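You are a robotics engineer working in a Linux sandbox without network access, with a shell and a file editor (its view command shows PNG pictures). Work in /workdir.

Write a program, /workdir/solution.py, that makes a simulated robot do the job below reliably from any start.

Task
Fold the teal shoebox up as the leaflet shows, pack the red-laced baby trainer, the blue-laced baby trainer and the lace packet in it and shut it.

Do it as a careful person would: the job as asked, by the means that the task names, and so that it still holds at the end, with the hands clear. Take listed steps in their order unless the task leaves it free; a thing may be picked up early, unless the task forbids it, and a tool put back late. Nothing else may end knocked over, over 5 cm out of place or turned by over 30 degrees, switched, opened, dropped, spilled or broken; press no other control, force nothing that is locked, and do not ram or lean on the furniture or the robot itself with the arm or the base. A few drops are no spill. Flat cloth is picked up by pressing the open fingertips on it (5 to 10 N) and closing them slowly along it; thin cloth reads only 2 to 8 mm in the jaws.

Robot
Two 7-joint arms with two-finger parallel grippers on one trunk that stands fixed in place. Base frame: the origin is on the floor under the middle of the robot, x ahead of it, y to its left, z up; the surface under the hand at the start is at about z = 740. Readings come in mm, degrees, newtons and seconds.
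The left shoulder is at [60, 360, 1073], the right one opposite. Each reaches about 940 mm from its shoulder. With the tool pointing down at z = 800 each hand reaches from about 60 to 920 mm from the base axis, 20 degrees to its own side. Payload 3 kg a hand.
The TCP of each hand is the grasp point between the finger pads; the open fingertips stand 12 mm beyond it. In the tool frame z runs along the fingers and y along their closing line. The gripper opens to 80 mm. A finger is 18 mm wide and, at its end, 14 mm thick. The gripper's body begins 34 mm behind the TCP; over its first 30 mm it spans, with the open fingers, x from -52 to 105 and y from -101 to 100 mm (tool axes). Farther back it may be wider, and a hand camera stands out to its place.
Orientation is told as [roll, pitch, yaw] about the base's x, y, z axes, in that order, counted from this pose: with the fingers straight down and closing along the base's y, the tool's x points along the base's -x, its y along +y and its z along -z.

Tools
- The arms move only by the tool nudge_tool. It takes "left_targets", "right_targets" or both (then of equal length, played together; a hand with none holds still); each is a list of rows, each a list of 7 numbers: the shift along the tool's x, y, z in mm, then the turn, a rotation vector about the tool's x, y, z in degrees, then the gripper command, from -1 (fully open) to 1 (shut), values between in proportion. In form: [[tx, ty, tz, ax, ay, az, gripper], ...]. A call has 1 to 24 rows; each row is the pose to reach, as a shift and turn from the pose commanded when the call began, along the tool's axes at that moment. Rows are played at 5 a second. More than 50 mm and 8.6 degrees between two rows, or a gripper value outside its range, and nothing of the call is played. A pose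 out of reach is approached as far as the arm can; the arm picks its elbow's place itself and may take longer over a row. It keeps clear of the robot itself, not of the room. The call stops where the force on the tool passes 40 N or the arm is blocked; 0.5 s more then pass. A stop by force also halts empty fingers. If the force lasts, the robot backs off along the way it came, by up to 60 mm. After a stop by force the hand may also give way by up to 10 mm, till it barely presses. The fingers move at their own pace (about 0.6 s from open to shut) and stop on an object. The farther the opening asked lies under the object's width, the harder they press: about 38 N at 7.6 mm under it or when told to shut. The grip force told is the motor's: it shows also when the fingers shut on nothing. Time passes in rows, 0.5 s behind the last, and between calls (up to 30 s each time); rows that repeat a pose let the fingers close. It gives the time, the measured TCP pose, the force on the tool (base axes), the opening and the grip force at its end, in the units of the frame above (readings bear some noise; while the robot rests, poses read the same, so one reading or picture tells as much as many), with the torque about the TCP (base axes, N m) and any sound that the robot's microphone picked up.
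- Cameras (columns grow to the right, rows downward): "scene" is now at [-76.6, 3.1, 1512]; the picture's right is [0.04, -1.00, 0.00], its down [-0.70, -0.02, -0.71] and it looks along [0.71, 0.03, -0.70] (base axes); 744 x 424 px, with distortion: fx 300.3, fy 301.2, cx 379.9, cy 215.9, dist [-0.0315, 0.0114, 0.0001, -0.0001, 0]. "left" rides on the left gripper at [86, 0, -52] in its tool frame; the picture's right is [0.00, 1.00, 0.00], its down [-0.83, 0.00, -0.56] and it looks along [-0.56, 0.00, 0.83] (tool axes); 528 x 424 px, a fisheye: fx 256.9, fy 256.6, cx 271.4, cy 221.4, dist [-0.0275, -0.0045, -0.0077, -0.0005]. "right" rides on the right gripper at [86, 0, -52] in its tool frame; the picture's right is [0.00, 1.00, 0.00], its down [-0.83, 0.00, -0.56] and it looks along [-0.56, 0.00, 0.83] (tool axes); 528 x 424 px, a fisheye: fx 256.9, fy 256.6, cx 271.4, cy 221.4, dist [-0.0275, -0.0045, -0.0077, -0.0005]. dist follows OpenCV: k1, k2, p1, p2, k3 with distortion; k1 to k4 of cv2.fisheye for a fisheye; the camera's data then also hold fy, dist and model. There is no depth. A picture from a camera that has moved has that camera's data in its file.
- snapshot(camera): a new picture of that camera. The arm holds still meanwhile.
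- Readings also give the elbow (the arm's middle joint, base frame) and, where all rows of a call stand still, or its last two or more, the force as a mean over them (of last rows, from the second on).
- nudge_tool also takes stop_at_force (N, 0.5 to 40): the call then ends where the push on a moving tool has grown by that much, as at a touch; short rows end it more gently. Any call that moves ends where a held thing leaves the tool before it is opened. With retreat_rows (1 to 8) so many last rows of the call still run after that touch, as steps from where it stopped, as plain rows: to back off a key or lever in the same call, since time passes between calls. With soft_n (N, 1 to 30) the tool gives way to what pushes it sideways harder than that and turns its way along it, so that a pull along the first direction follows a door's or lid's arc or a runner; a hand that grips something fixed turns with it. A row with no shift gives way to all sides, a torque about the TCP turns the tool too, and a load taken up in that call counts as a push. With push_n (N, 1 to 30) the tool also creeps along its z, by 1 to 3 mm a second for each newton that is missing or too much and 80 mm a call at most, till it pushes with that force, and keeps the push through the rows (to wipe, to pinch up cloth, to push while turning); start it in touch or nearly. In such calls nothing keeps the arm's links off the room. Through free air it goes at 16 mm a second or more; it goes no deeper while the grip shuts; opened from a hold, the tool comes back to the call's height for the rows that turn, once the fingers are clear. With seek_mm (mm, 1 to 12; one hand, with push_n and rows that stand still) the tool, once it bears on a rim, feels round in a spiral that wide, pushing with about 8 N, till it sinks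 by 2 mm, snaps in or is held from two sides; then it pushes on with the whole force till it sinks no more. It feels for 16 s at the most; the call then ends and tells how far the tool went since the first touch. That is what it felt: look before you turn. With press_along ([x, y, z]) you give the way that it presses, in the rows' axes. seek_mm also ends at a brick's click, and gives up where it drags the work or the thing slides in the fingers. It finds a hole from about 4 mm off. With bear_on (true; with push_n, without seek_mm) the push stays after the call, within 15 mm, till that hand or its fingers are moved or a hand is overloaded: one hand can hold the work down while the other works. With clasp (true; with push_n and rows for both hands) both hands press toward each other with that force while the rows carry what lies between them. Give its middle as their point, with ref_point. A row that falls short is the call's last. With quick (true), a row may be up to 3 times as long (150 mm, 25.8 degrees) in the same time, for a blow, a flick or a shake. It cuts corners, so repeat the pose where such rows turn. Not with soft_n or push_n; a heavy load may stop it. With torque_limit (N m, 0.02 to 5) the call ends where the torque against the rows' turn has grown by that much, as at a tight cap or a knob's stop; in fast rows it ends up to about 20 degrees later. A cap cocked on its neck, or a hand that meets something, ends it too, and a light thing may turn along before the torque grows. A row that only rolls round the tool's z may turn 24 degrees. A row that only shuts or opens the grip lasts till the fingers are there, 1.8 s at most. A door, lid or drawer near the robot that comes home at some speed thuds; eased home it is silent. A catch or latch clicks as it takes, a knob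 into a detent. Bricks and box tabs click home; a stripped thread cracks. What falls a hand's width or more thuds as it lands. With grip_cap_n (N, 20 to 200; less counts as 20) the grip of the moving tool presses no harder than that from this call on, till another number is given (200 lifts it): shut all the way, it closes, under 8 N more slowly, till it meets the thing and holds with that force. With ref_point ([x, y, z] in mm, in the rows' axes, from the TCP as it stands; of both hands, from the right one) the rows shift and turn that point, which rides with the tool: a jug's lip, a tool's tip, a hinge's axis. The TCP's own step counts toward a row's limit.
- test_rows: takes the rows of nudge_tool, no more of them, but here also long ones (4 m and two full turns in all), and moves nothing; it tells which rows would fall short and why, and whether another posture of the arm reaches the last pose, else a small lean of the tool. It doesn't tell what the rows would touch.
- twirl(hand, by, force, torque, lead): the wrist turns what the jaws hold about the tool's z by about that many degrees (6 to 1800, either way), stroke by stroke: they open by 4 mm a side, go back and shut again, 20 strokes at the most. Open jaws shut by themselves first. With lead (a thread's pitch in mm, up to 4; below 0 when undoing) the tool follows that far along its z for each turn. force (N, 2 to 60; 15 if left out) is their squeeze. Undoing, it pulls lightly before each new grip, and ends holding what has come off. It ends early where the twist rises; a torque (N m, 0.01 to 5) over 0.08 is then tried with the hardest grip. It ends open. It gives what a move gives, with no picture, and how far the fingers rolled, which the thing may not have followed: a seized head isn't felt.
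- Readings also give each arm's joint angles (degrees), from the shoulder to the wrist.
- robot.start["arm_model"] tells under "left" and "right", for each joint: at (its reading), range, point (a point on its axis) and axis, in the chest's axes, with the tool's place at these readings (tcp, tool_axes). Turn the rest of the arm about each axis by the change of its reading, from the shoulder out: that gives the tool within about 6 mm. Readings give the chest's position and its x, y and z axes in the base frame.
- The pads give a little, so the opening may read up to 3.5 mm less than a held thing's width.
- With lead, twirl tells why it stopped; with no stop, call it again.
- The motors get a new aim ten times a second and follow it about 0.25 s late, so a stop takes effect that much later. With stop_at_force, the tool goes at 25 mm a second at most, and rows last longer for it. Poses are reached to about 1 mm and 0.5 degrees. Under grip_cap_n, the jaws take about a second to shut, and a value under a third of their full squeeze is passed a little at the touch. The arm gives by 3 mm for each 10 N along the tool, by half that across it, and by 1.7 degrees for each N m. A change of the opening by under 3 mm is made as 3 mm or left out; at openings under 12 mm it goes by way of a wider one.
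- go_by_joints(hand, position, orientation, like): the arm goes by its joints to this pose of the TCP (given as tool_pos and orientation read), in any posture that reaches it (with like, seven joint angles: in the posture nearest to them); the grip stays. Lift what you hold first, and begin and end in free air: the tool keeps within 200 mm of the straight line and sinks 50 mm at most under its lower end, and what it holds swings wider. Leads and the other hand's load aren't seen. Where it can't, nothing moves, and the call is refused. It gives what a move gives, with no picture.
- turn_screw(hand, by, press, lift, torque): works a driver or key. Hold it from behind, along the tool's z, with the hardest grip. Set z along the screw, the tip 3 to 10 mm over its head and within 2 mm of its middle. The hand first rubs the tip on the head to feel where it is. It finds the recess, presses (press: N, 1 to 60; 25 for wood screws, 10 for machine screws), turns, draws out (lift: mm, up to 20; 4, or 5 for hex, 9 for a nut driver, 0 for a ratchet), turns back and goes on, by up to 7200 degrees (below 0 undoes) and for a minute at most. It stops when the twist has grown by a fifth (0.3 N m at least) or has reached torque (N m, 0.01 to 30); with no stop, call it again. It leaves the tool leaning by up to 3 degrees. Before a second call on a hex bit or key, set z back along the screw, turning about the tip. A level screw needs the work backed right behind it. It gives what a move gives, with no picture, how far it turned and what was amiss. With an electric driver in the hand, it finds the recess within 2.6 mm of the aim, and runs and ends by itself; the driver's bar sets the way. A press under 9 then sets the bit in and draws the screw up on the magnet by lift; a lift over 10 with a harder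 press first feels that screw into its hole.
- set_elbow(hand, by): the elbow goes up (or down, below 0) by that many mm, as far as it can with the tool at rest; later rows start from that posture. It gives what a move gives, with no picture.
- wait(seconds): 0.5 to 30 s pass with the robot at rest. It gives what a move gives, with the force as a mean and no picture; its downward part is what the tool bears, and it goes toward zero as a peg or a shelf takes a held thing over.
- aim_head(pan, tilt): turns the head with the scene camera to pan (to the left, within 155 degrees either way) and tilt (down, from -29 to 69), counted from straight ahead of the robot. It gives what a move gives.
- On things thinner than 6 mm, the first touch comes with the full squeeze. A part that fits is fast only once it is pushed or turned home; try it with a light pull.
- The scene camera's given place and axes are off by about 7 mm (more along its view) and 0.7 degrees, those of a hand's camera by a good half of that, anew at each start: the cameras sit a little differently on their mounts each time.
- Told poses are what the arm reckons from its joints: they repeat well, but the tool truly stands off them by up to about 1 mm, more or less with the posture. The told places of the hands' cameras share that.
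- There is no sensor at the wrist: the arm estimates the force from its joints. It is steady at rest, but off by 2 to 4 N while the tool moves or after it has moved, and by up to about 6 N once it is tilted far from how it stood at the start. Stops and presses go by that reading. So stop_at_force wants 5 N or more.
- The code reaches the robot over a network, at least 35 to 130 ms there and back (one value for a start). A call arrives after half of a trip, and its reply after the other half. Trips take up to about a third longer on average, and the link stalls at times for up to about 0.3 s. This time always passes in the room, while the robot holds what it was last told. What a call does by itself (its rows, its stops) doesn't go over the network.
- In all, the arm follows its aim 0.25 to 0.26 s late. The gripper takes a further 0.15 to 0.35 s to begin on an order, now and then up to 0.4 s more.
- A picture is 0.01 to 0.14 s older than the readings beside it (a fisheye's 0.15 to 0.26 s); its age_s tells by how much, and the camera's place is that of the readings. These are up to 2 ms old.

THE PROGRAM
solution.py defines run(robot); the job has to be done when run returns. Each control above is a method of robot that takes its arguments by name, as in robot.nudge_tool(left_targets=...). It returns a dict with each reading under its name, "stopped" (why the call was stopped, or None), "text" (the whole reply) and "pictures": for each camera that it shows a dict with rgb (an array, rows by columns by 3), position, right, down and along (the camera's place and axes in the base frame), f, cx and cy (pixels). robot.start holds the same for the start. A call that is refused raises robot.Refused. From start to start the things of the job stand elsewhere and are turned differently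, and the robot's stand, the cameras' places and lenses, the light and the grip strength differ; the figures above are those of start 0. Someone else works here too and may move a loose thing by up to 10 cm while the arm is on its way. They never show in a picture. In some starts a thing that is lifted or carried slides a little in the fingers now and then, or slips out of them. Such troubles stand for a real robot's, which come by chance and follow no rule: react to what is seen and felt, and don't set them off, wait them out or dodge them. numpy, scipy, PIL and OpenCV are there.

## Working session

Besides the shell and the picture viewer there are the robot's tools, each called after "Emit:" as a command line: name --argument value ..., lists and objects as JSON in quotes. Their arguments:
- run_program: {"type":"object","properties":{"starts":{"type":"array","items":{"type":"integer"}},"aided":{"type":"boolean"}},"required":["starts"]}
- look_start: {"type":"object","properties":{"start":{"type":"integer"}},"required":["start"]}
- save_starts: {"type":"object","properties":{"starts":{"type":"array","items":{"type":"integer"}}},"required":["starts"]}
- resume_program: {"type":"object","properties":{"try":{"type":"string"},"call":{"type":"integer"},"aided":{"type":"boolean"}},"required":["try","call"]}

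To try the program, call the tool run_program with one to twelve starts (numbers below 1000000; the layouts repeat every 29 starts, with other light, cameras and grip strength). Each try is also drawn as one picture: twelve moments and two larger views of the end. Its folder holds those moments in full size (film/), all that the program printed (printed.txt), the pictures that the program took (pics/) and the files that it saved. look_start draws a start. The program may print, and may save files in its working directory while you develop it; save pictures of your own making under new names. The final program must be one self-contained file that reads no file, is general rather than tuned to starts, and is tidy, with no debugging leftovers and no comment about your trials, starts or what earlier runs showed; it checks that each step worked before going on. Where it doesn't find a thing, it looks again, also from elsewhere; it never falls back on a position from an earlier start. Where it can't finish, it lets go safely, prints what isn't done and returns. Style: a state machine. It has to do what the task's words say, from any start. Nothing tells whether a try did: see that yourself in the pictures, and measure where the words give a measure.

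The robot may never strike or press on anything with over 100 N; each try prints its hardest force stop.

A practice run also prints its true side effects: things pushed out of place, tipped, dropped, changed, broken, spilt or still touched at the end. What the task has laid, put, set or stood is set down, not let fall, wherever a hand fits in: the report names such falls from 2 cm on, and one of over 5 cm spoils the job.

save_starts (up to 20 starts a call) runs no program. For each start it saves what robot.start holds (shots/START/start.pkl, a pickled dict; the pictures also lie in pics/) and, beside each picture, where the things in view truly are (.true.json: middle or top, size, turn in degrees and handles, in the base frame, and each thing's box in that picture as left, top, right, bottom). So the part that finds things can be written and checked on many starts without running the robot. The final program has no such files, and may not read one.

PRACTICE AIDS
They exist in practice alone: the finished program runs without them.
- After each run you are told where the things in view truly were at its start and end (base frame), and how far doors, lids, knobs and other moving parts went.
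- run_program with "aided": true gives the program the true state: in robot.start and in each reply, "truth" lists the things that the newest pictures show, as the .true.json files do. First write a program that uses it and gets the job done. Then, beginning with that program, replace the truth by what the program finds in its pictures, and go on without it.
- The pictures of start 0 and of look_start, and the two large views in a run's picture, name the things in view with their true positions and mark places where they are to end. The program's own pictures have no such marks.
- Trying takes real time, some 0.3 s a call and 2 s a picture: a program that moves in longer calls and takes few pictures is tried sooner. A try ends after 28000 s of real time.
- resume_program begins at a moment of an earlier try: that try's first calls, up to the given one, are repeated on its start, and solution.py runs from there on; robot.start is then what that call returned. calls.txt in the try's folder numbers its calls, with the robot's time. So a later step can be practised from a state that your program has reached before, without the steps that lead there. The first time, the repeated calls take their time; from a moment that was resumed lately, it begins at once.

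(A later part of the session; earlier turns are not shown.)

View /workdir/pics/all_scene.png

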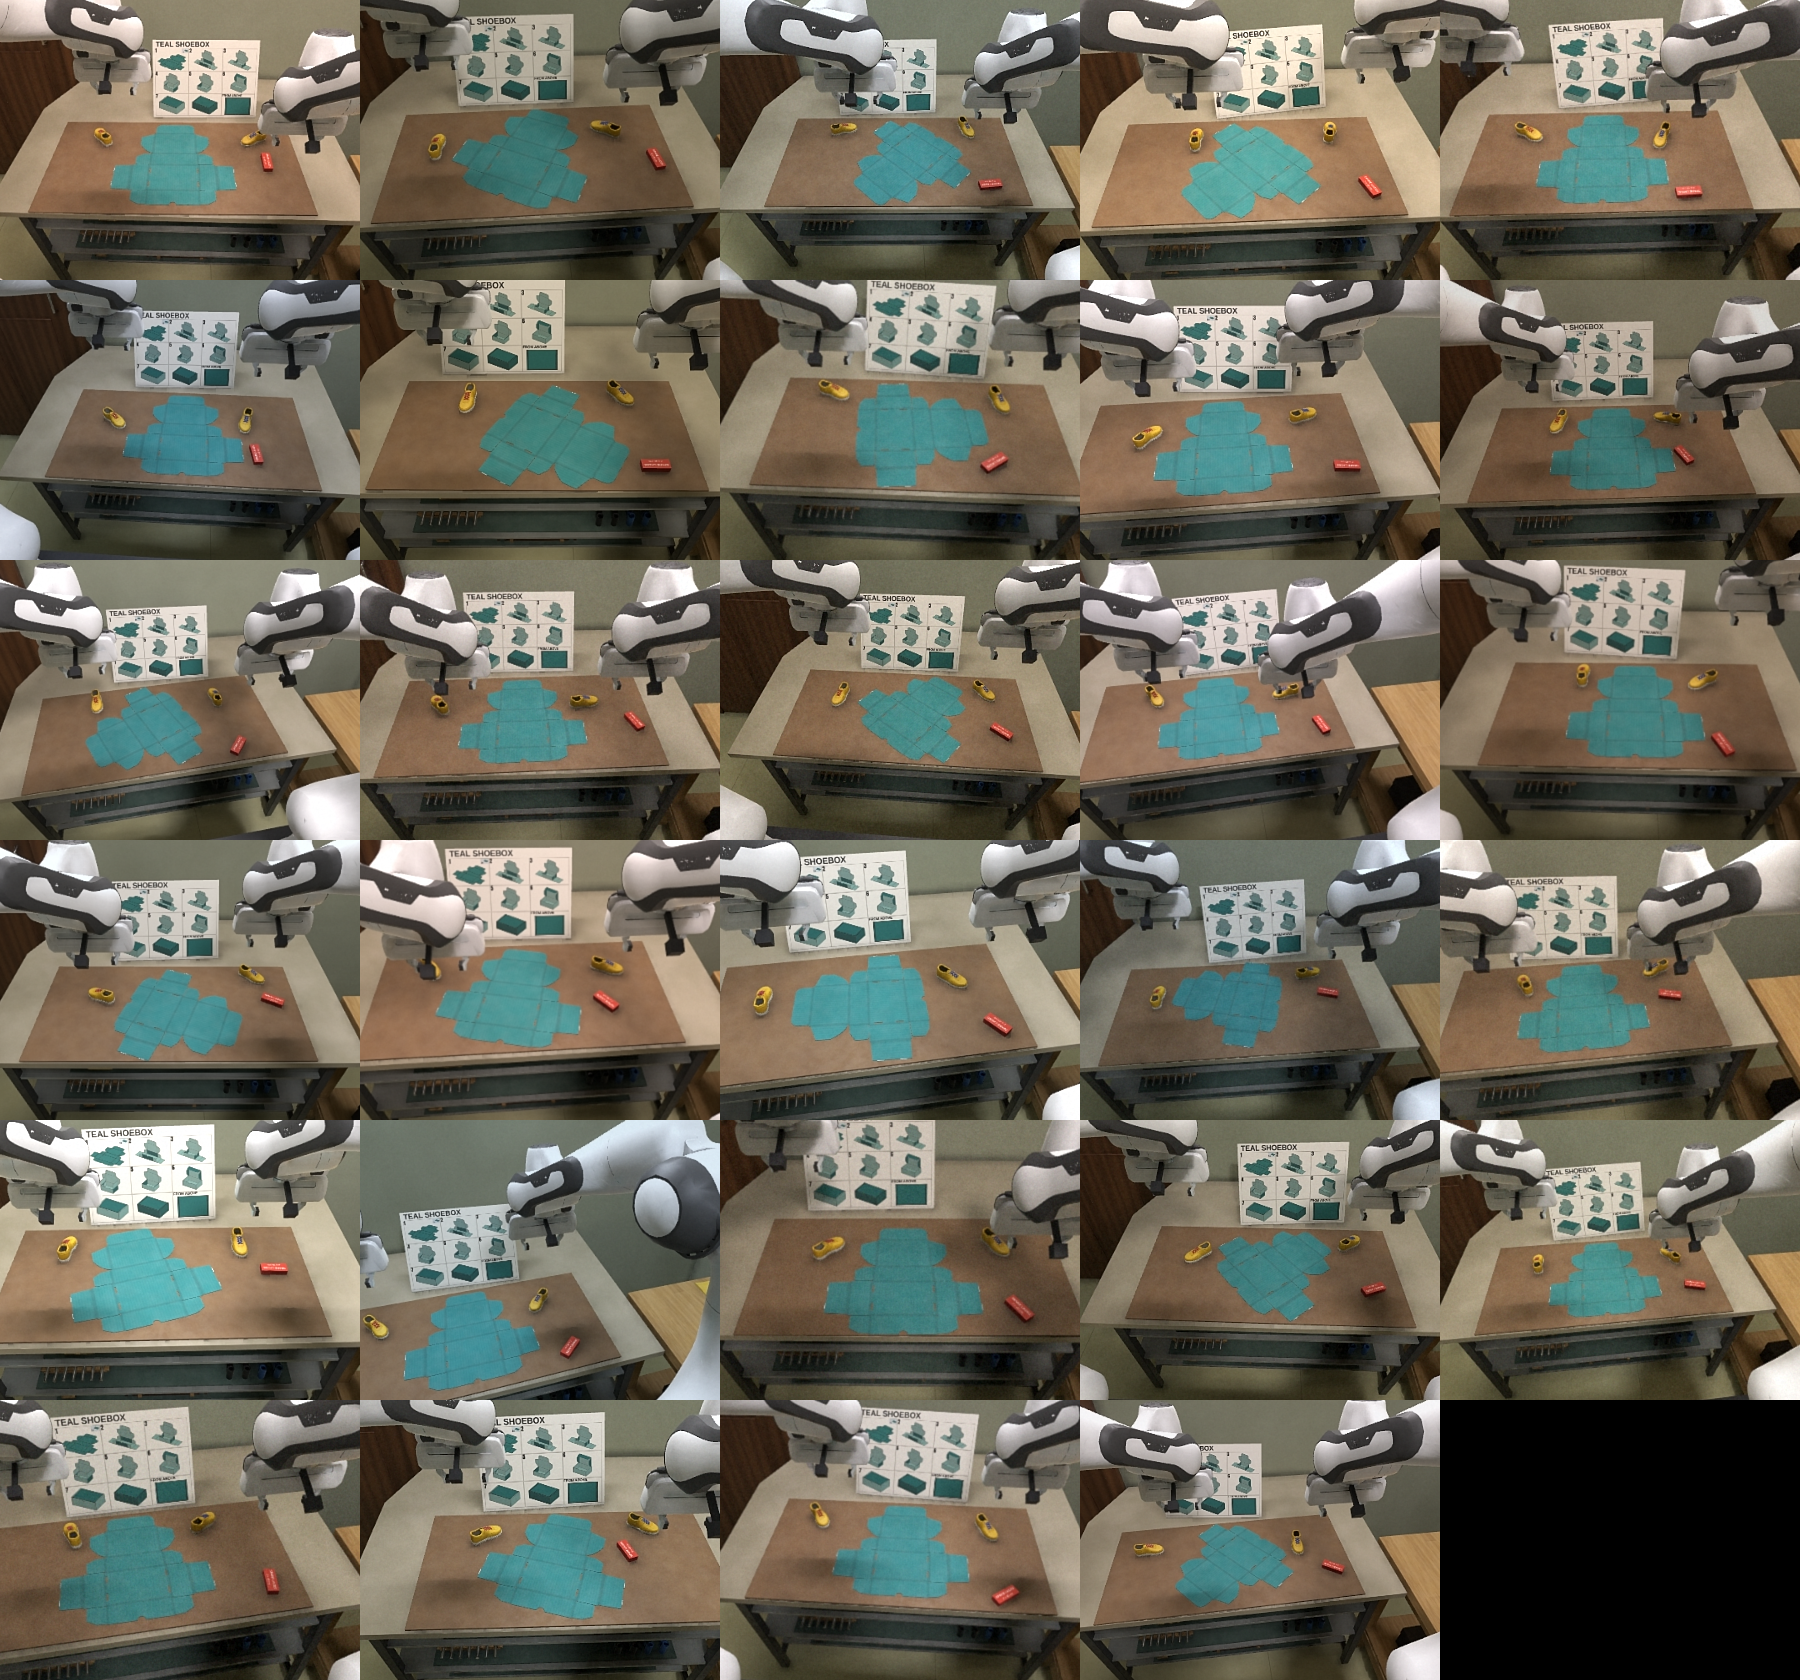

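View /workdir/pics/z.png

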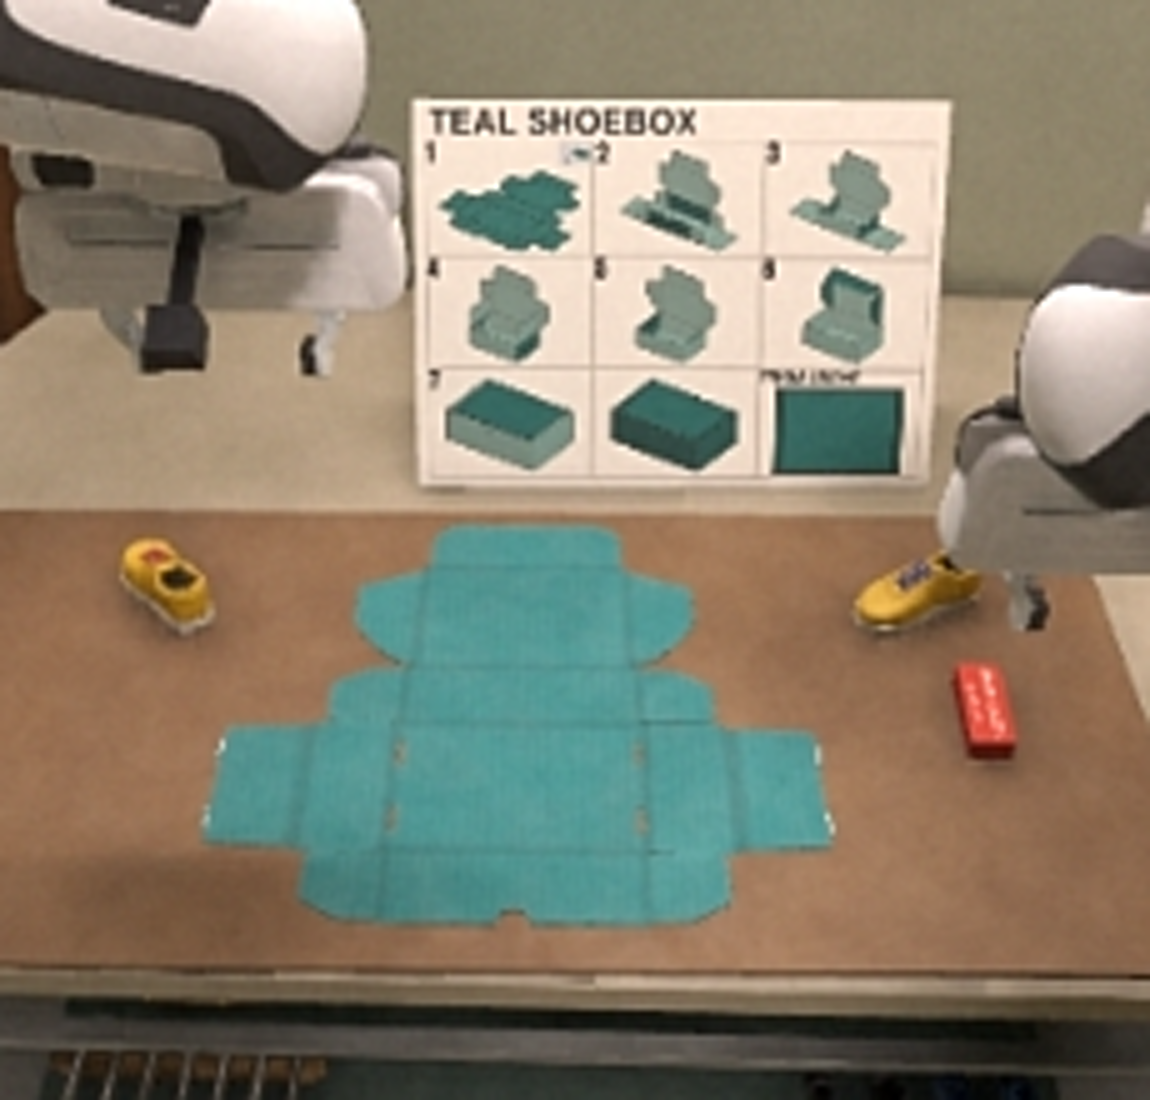

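```bash
cd /workdir; mkdir -p dev; cat > dev/base.py <<'EOF'
import numpy as np, cv2, pickle, json
from scipy.spatial.transform import Rotation as Rot, Slerp
R0 = np.diag([-1.0, 1.0, -1.0])
def rpy(r, p, y):
    return Rot.from_euler('xyz', [r, p, y], degrees=True).as_matrix() @ R0
def to_rpy(R):
    return Rot.from_matrix(R @ R0).as_euler('xyz', degrees=True)
def rot(axis, deg):
    a = np.array(axis, float); a /= np.linalg.norm(a)
    return Rot.from_rotvec(a * np.radians(deg)).as_matrix()
class Arms:
    def __init__(s, robot):
        s.r = robot; s.last = robot.start; s.cmd = {}; s.grip = {}
        for h in ('left', 'right'):
            s.sync(h); s.grip[h] = 1 - s.last[h + '_finger_gap'] / 40
    def pose(s, h):
        return np.array(s.last[h + '_tool_pos'], float), rpy(*s.last[h + '_orientation'])
    def sync(s, h):
        s.cmd[h] = s.pose(h)
    def rows(s, h, poses):
        p0, Rc = s.cmd[h]
        return [[*map(float, Rc.T @ (p - p0)), *map(float, np.degrees(Rot.from_matrix(Rc.T @ R).as_rotvec())), float(np.clip(g, -1, 1))] for p, R, g in poses]
    def play(s, paths, **kw):
        n = max(len(v) for v in paths.values())
        paths = {h: list(v) + [v[-1]] * (n - len(v)) for h, v in paths.items()}
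        for i in range(0, n, 24):
            args = {h + '_targets': s.rows(h, v[i:i + 24]) for h, v in paths.items()}
            s.last = s.r.nudge_tool(**args, **kw)
            for h, v in paths.items():
                p, R, g = v[i:i + 24][-1]
                s.cmd[h] = (np.array(p, float), R); s.grip[h] = g
            if s.last['stopped']:
                print('STOP', s.last['stopped'])
                for h in paths: s.sync(h)
                break
        return s.last
    def line(s, h, way, step=40, turn=8):
        p0, Ra = s.cmd[h]; g0 = s.grip[h]; out = []
        for w in way:
            p = p0 if w[0] is None else np.array(w[0], float)
            R = Ra if len(w) < 2 or w[1] is None else w[1]
            g = g0 if len(w) < 3 or w[2] is None else w[2]
            st = step if len(w) < 4 else w[3]
            rv = Rot.from_matrix(Ra.T @ R).as_rotvec()
            n = max(1, int(np.ceil(np.linalg.norm(p - p0) / st)), int(np.ceil(np.degrees(np.linalg.norm(rv)) / turn)))
            for k in range(1, n + 1):
                out.append((p0 + (p - p0) * k / n, Ra @ Rot.from_rotvec(rv * k / n).as_matrix(), g))
            p0, Ra, g0 = p, R, g
        return out
    def go(s, left=None, right=None, step=40, turn=8, **kw):
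        return s.play({h: s.line(h, w, step, turn) for h, w in (('left', left), ('right', right)) if w}, **kw)
    def show(s, tag=''):
        L = s.last
        print(tag, 't', L['t'], *[f"| {h[0]} {L[h+'_tool_pos']} {L[h+'_orientation']} F{L[h+'_contact_force']} gap {L[h+'_finger_gap']}" for h in ('left', 'right')])
EOF
cat > dev/e1.py <<'EOF'
def run(robot):
    A = Arms(robot)
    r = A.go(left=[([760, 20, 940], rpy(0, -45, 0), -1)], right=[([450,-350,1000],)])
    print(r.keys()); print(r['text']); print(r['pictures'].keys())
    r = robot.snapshot(camera='left'); print(r.keys()); print(r['text'])
    A.go(left=[([800, 80, 960], rpy(0, -45, 0), -1)]); robot.snapshot(camera='left')
    A.go(left=[([800, -40, 960], rpy(0, -45, 0), -1)]); robot.snapshot(camera='left')
    for p in ([560,45,950],[500,150,880],[500,-60,880],[640,150,880],[640,-60,880],[780,45,880]):
        A.go(left=[(p, rpy(0, 30, 0), -1)]); A.show(); robot.snapshot(camera='left')
    A.go(left=[([500,300,950], rpy(0, 0, 0), -1)], right=[([500,-50,950],)]); A.show()
    robot.snapshot(camera='scene')
    for k in range(3):
        r=A.go(right=[([420,-250,790],None,1)]);A.show()
        r=A.go(right=[([420,-250,750],)],stop_at_force=6); print(r['text'])
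        break
    A.go(right=[([420,-250,900],)])
EOF
cat dev/base.py dev/e1.py > solution.py
```

```text
(no output)
```

Emit:
run_program --starts '[0]' --aided true

```text
start 0: the program ran to its end; ended at 27 s after 23 calls; force stops 0; side effects: none; picture: runs/003_start0/film.png
truly, at the start (base frame, mm): teal shoebox middle [587.0, 45.0, 747.0], turned -89.0 degrees; red-laced baby trainer middle [775.0, 321.0, 766.0], turned -49.0 degrees; teal shoebox inside top [591.0, 45.0, 748.0], turned -89.0 degrees; blue-laced baby trainer middle [774.0, -246.0, 766.0], turned 23.0 degrees; lace packet middle [658.0, -275.0, 755.0], turned 89.0 degrees; teal shoebox right inner wall middle [590.0, -130.0, 747.0], turned to -0.0 degrees (shut 90.0, open 0.0); teal shoebox left back ear middle [669.0, 155.0, 747.0], turned to 0.0 degrees (shut 90.0, open 0.0); teal shoebox left wall top middle [585.0, 191.0, 747.0], turned to -0.0 degrees (shut 90.0, open 0.0); teal shoebox left inner wall middle [585.0, 221.0, 747.0], turned to -0.0 degrees (shut 90.0, open 0.0); teal shoebox left outer wall middle [586.0, 160.0, 747.0], turned to 0.0 degrees (shut 90.0, open 0.0); teal shoebox right wall top middle [590.0, -100.0, 747.0], turned to -0.0 degrees (shut 90.0, open 0.0); teal shoebox right front ear middle [506.0, -64.0, 747.0], turned to -0.0 degrees (shut 90.0, open 0.0); teal shoebox left lid wing middle [755.0, 147.0, 747.0], turned to 0.0 degrees (shut 90.0, open 0.0); teal shoebox right outer wall middle [589.0, -69.0, 747.0], turned to 0.0 degrees (shut 90.0, open 0.0); teal shoebox left front ear middle [503.0, 152.0, 747.0], turned to -0.0 degrees (shut 90.0, open 0.0); teal shoebox back wall middle [672.0, 47.0, 747.0], turned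 to -0.0 degrees (shut 90.0, open 0.0)
truly, at the end (base frame, mm): teal shoebox middle [587.0, 45.0, 747.0], turned -89.0 degrees; red-laced baby trainer middle [775.0, 321.0, 766.0], turned -49.0 degrees; teal shoebox inside top [591.0, 45.0, 748.0], turned -89.0 degrees; blue-laced baby trainer middle [774.0, -246.0, 766.0], turned 23.0 degrees; lace packet middle [658.0, -275.0, 755.0], turned 89.0 degrees; teal shoebox left front ear middle [503.0, 152.0, 747.0], turned to -0.0 degrees (shut 90.0, open 0.0); teal shoebox right front ear middle [506.0, -64.0, 747.0], turned to -0.0 degrees (shut 90.0, open 0.0); teal shoebox right inner wall middle [590.0, -130.0, 747.0], turned to -0.0 degrees (shut 90.0, open 0.0); teal shoebox right wall top middle [590.0, -100.0, 747.0], turned to -0.0 degrees (shut 90.0, open 0.0); teal shoebox right outer wall middle [589.0, -69.0, 747.0], turned to 0.0 degrees (shut 90.0, open 0.0); teal shoebox front wall middle [503.0, 44.0, 747.0], turned to 0.0 degrees (shut 90.0, open 0.0); teal shoebox left wall top middle [585.0, 191.0, 747.0], turned to -0.0 degrees (shut 90.0, open 0.0); teal shoebox left inner wall middle [585.0, 221.0, 747.0], turned to -0.0 degrees (shut 90.0, open 0.0); teal shoebox left outer wall middle [586.0, 160.0, 747.0], turned to 0.0 degrees (shut 90.0, open 0.0); teal shoebox right back ear middle [672.0, -61.0, 747.0], turned to 0.0 degrees (shut 90.0, open 0.0); teal shoebox left back ear middle [669.0, 155.0, 747.0], turned to 0.0 degrees (shut 90.0, open 0.0)
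truly, parts that move: teal shoebox right inner wall turns from 90 (shut) to 0 (open) degrees: -0 at the start, -0 to -0 on the way, -0 at the end; teal shoebox left back ear turns from 90 (shut) to 0 (open) degrees: 0 at the start, 0 to 0 on the way, 0 at the end; teal shoebox left wall top turns from 90 (shut) to 0 (open) degrees: -0 at the start, -0 to -0 on the way, -0 at the end; teal shoebox left inner wall turns from 90 (shut) to 0 (open) degrees: -0 at the start, -0 to -0 on the way, -0 at the end; teal shoebox left outer wall turns from 90 (shut) to 0 (open) degrees: 0 at the start, 0 to 0 on the way, 0 at the end; teal shoebox right wall top turns from 90 (shut) to 0 (open) degrees: -0 at the start, -0 to -0 on the way, -0 at the end; teal shoebox right front ear turns from 90 (shut) to 0 (open) degrees: -0 at the start, -0 to -0 on the way, -0 at the end; teal shoebox left lid wing turns from 90 (shut) to 0 (open) degrees: 0 at the start, 0 to 0 on the way, 0 at the end
t: [-0.07, 0.09, -0.11]
right_finger_gap: 80.0
right_finger_force: 0.0
right_joint angles: [2.2, -22.0, -0.7, 153.1, -0.4, 48.9, 1.8]
right_elbow: [18.0, -362.9, 1397.1]
left joints allow a turn about the tool's z of: [290.0, -120.0]
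right joints allow a turn about the tool's z of: [160.0, -250.0]
chest position: [0.0, -0.1, 1073.0]
chest axes: [[1.0, 0.0, 0.0], [0.0, 1.0, 0.0], [0.0, 0.0, 1.0]]
head pan, tilt: [2.0, 44.5]
dict_keys([])
dict_keys(['stopped', 'text', 'taken', 'truth', 'pictures'])
taken
 t 8.1 | l [559.9, 45.1, 950.3] [-0.2, 29.9, -0.2] F[3.0, -0.5, -1.1] gap 80.0 | r [449.9, -349.0, 1000.2] [0.0, 0.0, 0.0] F[0.4, -1.5, -1.0] gap 80.0
 t 9.6 | l [499.5, 149.8, 879.6] [-0.3, 29.9, -0.3] F[-0.6, 0.4, -0.4] gap 80.0 | r [449.9, -349.2, 1000.1] [0.0, 0.0, 0.0] F[0.4, -1.2, -1.1] gap 80.0
 t 11.5 | l [499.9, -60.0, 880.4] [0.1, 29.9, -0.2] F[0.4, 0.4, -0.6] gap 80.0 | r [449.8, -349.0, 1000.2] [0.0, -0.1, 0.0] F[0.8, -1.3, -1.9] gap 80.0
 t 13.5 | l [640.3, 149.9, 880.6] [-0.3, 30.0, -0.3] F[1.4, 0.2, -0.1] gap 80.0 | r [449.9, -349.1, 1000.1] [0.0, -0.1, 0.0] F[1.2, -0.9, -3.4] gap 80.0
 t 15.5 | l [639.8, -54.7, 880.7] [-0.1, 29.7, -0.2] F[0.6, 0.0, 0.6] gap 80.0 | r [449.7, -349.0, 1000.2] [0.0, -0.1, 0.0] F[0.7, -1.2, -2.0] gap 80.0
 t 16.4 | l [640.7, -52.2, 880.2] [-0.1, 29.9, -0.2] F[0.2, -1.1, -2.3] gap 80.0 | r [449.9, -349.1, 1000.1] [0.0, 0.0, 0.0] F[0.6, -0.8, -1.9] gap 80.0
 t 20.4 | l [361.4, 201.9, 950.2] [0.0, 0.0, -0.1] F[0.2, -1.0, -0.4] gap 80.0 | r [500.9, -50.7, 950.3] [0.0, 0.0, 0.0] F[2.1, 0.2, -0.8] gap 80.0
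 t 23.2 | l [361.2, 202.0, 950.0] [0.0, 0.0, 0.0] F[1.0, -1.5, -1.2] gap 80.0 | r [420.6, -249.0, 789.9] [0.1, 0.0, 0.0] F[-0.4, -1.6, -0.3] gap 0.0
t: 25.4
left_tool_pos: [361.2, 202.0, 950.0]
left_orientation: [0.0, 0.0, 0.0]
left_contact_force: [1.0, -1.5, -1.1]
left_moment: [0.26, 0.08, 0.01]
left_finger_gap: 80.0
left_finger_force: 0.0
left_joint angles: [12.8, -26.3, 17.0, 164.4, 11.2, 41.4, 19.6]
left_elbow: [-13.0, 352.1, 1391.0]
right_tool_pos: [420.4, -249.6, 750.0]
right_orientation: [0.1, 0.0, 0.0]
right_contact_force: [-0.7, -1.0, -0.4]
right_moment: [0.14, -0.13, -0.05]
right_finger_gap: 0.0
right_finger_force: 27.0
right_joint angles: [12.1, 21.4, 1.8, 156.2, -12.7, 2.5, 26.5]
right_elbow: [247.2, -317.0, 1337.0]
right joints allow a turn about the tool's z of: [150.0, -280.0]
chest position: [0.0, -0.1, 1073.0]
chest axes: [[1.0, 0.0, 0.0], [0.0, 1.0, 0.0], [0.0, 0.0, 1.0]]
head pan, tilt: [2.0, 44.5]
```

```bash
cd /workdir/runs/003_start0; ls . pics film; cat calls.txt | cut -c1-200; head -40 printed.txt
```

```text
.:
calls.txt
film
film.png
pics
printed.txt
solution.py

film:
00_0s.png
01_5s.png
02_5s.png
03_11s.png
04_11s.png
05_20s.png
06_20s.png
07_20s.png
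08_20s.png
09_27s.png
10_27s.png
11_27s.png

pics:
000_left.json
000_left.png
000_right.json
000_right.png
000_scene.json
000_scene.png
002_left.json
002_left.png
004_left.json
004_left.png
007_left.json
007_left.png
009_left.json
009_left.png
011_left.json
011_left.png
014_left.json
014_left.png
016_left.json
016_left.png
018_left.json
018_left.png
020_left.json
020_left.png
023_scene.json
023_scene.png
1 2.7 s nudge_tool
2 2.8 s snapshot
3 3.9 s nudge_tool
4 4.0 s snapshot
5 5.3 s nudge_tool
6 5.4 s snapshot
7 8.1 s nudge_tool
8 8.2 s snapshot
9 9.6 s nudge_tool
10 9.7 s snapshot
11 11.5 s nudge_tool
12 11.5 s snapshot
13 13.5 s nudge_tool
14 13.6 s snapshot
15 15.5 s nudge_tool
16 15.6 s snapshot
17 16.4 s nudge_tool
18 16.4 s snapshot
19 20.4 s nudge_tool
20 20.5 s snapshot
21 23.2 s nudge_tool
22 25.4 s nudge_tool
23 26.8 s nudge_tool
dict_keys(['stopped', 'text', 't', 'left_tool_pos', 'left_orientation', 'left_contact_force', 'left_moment', 'left_finger_gap', 'left_finger_force', 'left_joint angles', 'left_elbow', 'right_tool_pos', 'right_orientation', 'right_contact_force', 'right_moment', 'right_finger_gap', 'right_finger_force', 'right_joint angles', 'right_elbow', "left joints allow a turn about the tool's z of", "right joints allow a turn about the tool's z of", 'chest position', 'chest axes', 'head pan, tilt', 'truth', 'pictures'])
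t: 2.7
left_tool_pos: [760.4, 20.5, 940.1]
left_orientation: [0.1, -45.0, -0.3]
left_contact_force: [2.4, -0.1, -1.3]
left_moment: [0.19, 0.18, -0.08]
left_finger_gap: 80.0
left_finger_force: 0.0
left_joint angles: [43.3, 39.9, -22.8, 95.7, -46.0, 9.4, 73.7]
left_elbow: [272.0, 203.9, 1266.1]
right_tool_pos: [449.6, -349.6, 999.6]
right_orientation: [0.0, 0.0, 0.0]
right_contact_force: [0.4, -0.4, -2.1]
right_moment: [-0.07, 0.09, -0.11]
right_finger_gap: 80.0
right_finger_force: 0.0
right_joint angles: [2.2, -22.0, -0.7, 153.1, -0.4, 48.9, 1.8]
right_elbow: [18.0, -362.9, 1397.1]
left joints allow a turn about the tool's z of: [290.0, -120.0]
right joints allow a turn about the tool's z of: [160.0, -250.0]
chest position: [0.0, -0.1, 1073.0]
chest axes: [[1.0, 0.0, 0.0], [0.0, 1.0, 0.0], [0.0, 0.0, 1.0]]
head pan, tilt: [2.0, 44.5]
dict_keys([])
dict_keys(['stopped', 'text', 'taken', 'truth', 'pictures'])
taken
 t 8.1 | l [559.9, 45.1, 950.3] [-0.2, 29.9, -0.2] F[3.0, -0.5, -1.1] gap 80.0 | r [449.9, -349.0, 1000.2] [0.0, 0.0, 0.0] F[0.4, -1.5, -1.0] gap 80.0
 t 9.6 | l [499.5, 149.8, 879.6] [-0.3, 29.9, -0.3] F[-0.6, 0.4, -0.4] gap 80.0 | r [449.9, -349.2, 1000.1] [0.0, 0.0, 0.0] F[0.4, -1.2, -1.1] gap 80.0
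 t 11.5 | l [499.9, -60.0, 880.4] [0.1, 29.9, -0.2] F[0.4, 0.4, -0.6] gap 80.0 | r [449.8, -349.0, 1000.2] [0.0, -0.1, 0.0] F[0.8, -1.3, -1.9] gap 80.0
 t 13.5 | l [640.3, 149.9, 880.6] [-0.3, 30.0, -0.3] F[1.4, 0.2, -0.1] gap 80.0 | r [449.9, -349.1, 1000.1] [0.0, -0.1, 0.0] F[1.2, -0.9, -3.4] gap 80.0
 t 15.5 | l [639.8, -54.7, 880.7] [-0.1, 29.7, -0.2] F[0.6, 0.0, 0.6] gap 80.0 | r [449.7, -349.0, 1000.2] [0.0, -0.1, 0.0] F[0.7, -1.2, -2.0] gap 80.0
 t 16.4 | l [640.7, -52.2, 880.2] [-0.1, 29.9, -0.2] F[0.2, -1.1, -2.3] gap 80.0 | r [449.9, -349.1, 1000.1] [0.0, 0.0, 0.0] F[0.6, -0.8, -1.9] gap 80.0
 t 20.4 | l [361.4, 201.9, 950.2] [0.0, 0.0, -0.1] F[0.2, -1.0, -0.4] gap 80.0 | r [500.9, -50.7, 950.3] [0.0, 0.0, 0.0] F[2.1, 0.2, -0.8] gap 80.0
 t 23.2 | l [361.2, 202.0, 950.0] [0.0, 0.0, 0.0] F[1.0, -1.5, -1.2] gap 80.0 | r [420.6, -249.0, 789.9] [0.1, 0.0, 0.0] F[-0.4, -1.6, -0.3] gap 0.0
t: 25.4
left_tool_pos: [361.2, 202.0, 950.0]
left_orientation: [0.0, 0.0, 0.0]
left_contact_force: [1.0, -1.5, -1.1]
left_moment: [0.26, 0.08, 0.01]
left_finger_gap: 80.0
```

View /workdir/runs/003_start0/film.png

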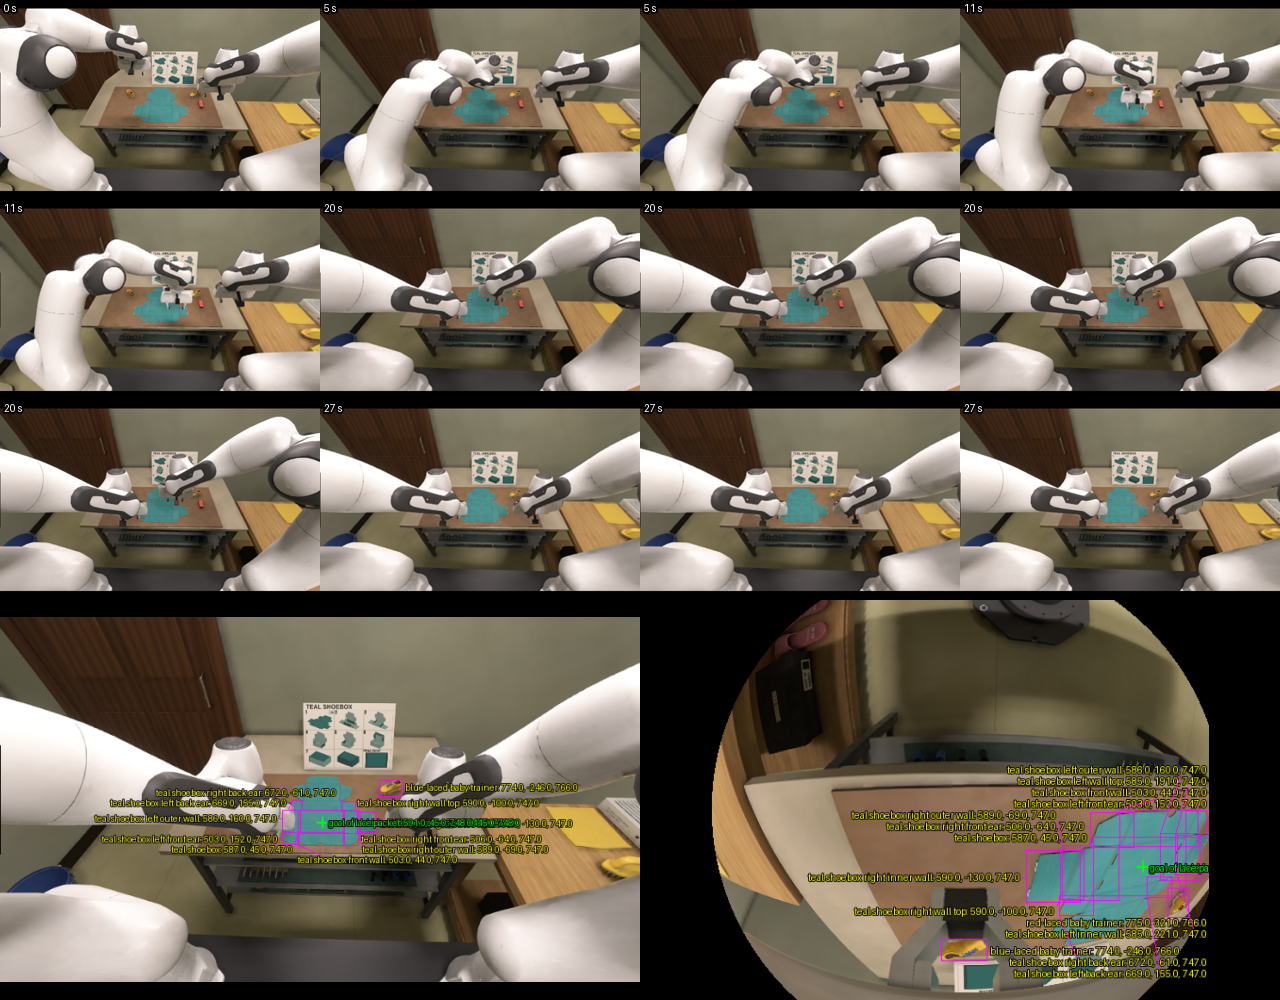

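```bash
cd /workdir; python3 -c "
import cv2,numpy as np
ims=[cv2.rotate(cv2.imread(f'runs/003_start0/pics/{n:03d}_left.png'),cv2.ROTATE_180) for n in (2,4,7)]
cv2.imwrite('pics/z.png',np.hstack(ims))
"; ls runs/003_start0/pics | tr '\n' ' '; cat runs/003_start0/pics/007_left.json
```

```text
000_left.json 000_left.png 000_right.json 000_right.png 000_scene.json 000_scene.png 002_left.json 002_left.png 004_left.json 004_left.png 007_left.json 007_left.png 009_left.json 009_left.png 011_left.json 011_left.png 014_left.json 014_left.png 016_left.json 016_left.png 018_left.json 018_left.png 020_left.json 020_left.png 023_scene.json 023_scene.png {"position": [702.5, -39.3, 934.9], "right": [0.0027, 1.0, -0.0001], "down": [0.1866, -0.0005, 0.9824], "along": [0.9824, -0.0027, -0.1866], "f": 256.9, "cx": 271.4, "cy": 221.4, "fy": 256.6, "dist": [-0.0275, -0.0045, -0.0077, -0.0005], "model": "fisheye", "age_s": 0.209}
```

View /workdir/pics/z.png

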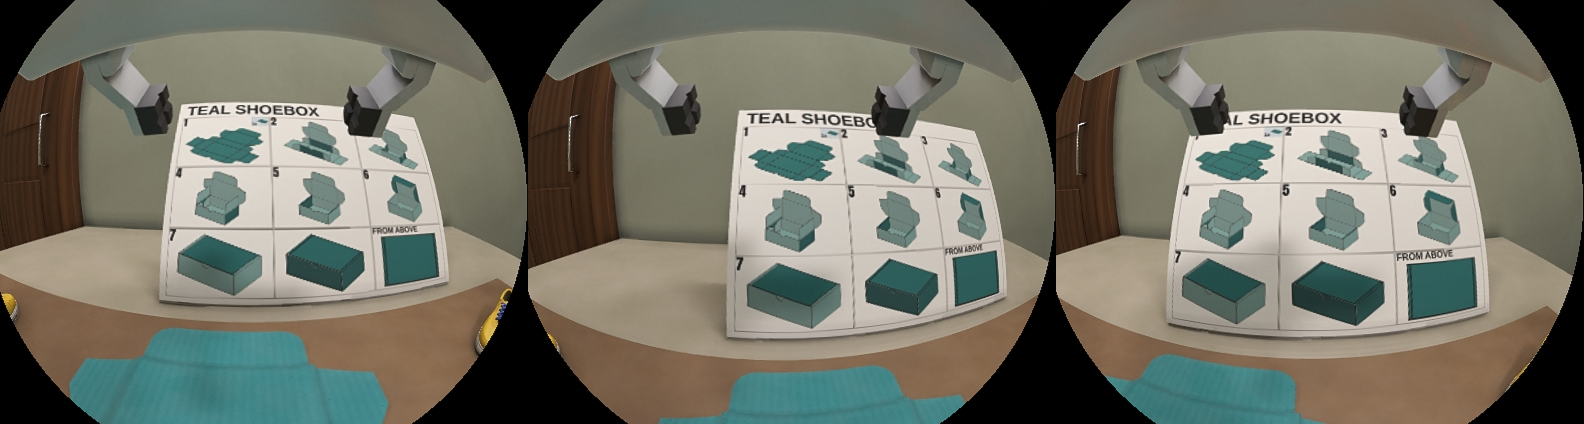

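```bash
cd /workdir; cat > dev/cam.py <<'EOF'
def project(pic, P):
    d = np.asarray(P, float) - np.asarray(pic['position'], float)
    x, y, z = d @ np.asarray(pic['right']), d @ np.asarray(pic['down']), d @ np.asarray(pic['along'])
    k = pic['dist']
    if pic['model'] == 'fisheye':
        r = np.hypot(x, y) + 1e-9
        t = np.arctan2(r, z); t2 = t * t
        s = t * (1 + t2 * (k[0] + t2 * (k[1] + t2 * (k[2] + t2 * k[3])))) / r
        u, v = x * s, y * s
        bad = t > 1.25
    else:
        zz = np.maximum(z, 1e-6)
        a, b = x / zz, y / zz; r2 = a * a + b * b
        s = 1 + r2 * (k[0] + r2 * (k[1] + r2 * k[4]))
        u = a * s + 2 * k[2] * a * b + k[3] * (r2 + 2 * a * a)
        v = b * s + k[2] * (r2 + 2 * b * b) + 2 * k[3] * a * b
        bad = (z <= 0) | (r2 > 3)
    out = np.stack([pic['f'] * u + pic['cx'], pic['fy'] * v + pic['cy']], -1)
    out[bad] = -1e4
    return out
EOF
cat > dev/util.py <<'EOF'
import numpy as np, cv2, json, pickle, glob, os
exec(open('/workdir/dev/cam.py').read())
def load(path):
    p = json.load(open(path.replace('.png', '.json')))
    p['rgb'] = cv2.imread(path)[:, :, ::-1].copy()
    for k in ('position','right','down','along','dist'): p[k]=np.array(p[k],float)
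    return p
def ortho(pic, o, a, b, w, h, s):
    j, i = np.meshgrid(np.arange(w), np.arange(h))
    P = np.asarray(o,float) + ((j - w/2)/s)[..., None] * np.asarray(a,float) + ((i - h/2)/s)[..., None] * np.asarray(b,float)
    m = project(pic, P).astype(np.float32)
    return cv2.remap(pic['rgb'], m[..., 0], m[..., 1], cv2.INTER_CUBIC)
def save(name, rgb): cv2.imwrite('/workdir/pics/' + name, np.ascontiguousarray(rgb[:, :, ::-1]))
EOF
python3 -c "
exec(open('dev/util.py').read())
ims=[cv2.rotate(load(f'runs/003_start0/pics/{n:03d}_left.png')['rgb'],cv2.ROTATE_180) for n in (4,7)]
save('z.png',np.hstack([cv2.resize(ims[0][120:340,195:340],None,fx=5,fy=5,interpolation=cv2.INTER_CUBIC),cv2.resize(ims[1][120:340,230:440],None,fx=5,fy=5,interpolation=cv2.INTER_CUBIC)]))
p=load('runs/003_start0/pics/009_left.png')
c,s=np.cos(np.radians(1.1)),np.sin(np.radians(1.1))
save('z2.png',ortho(p,[587+70*c,45+70*s,748],[s,-c,0],[-c,-s,0],1350,1250,3))
"
```

```text
(no output)
```

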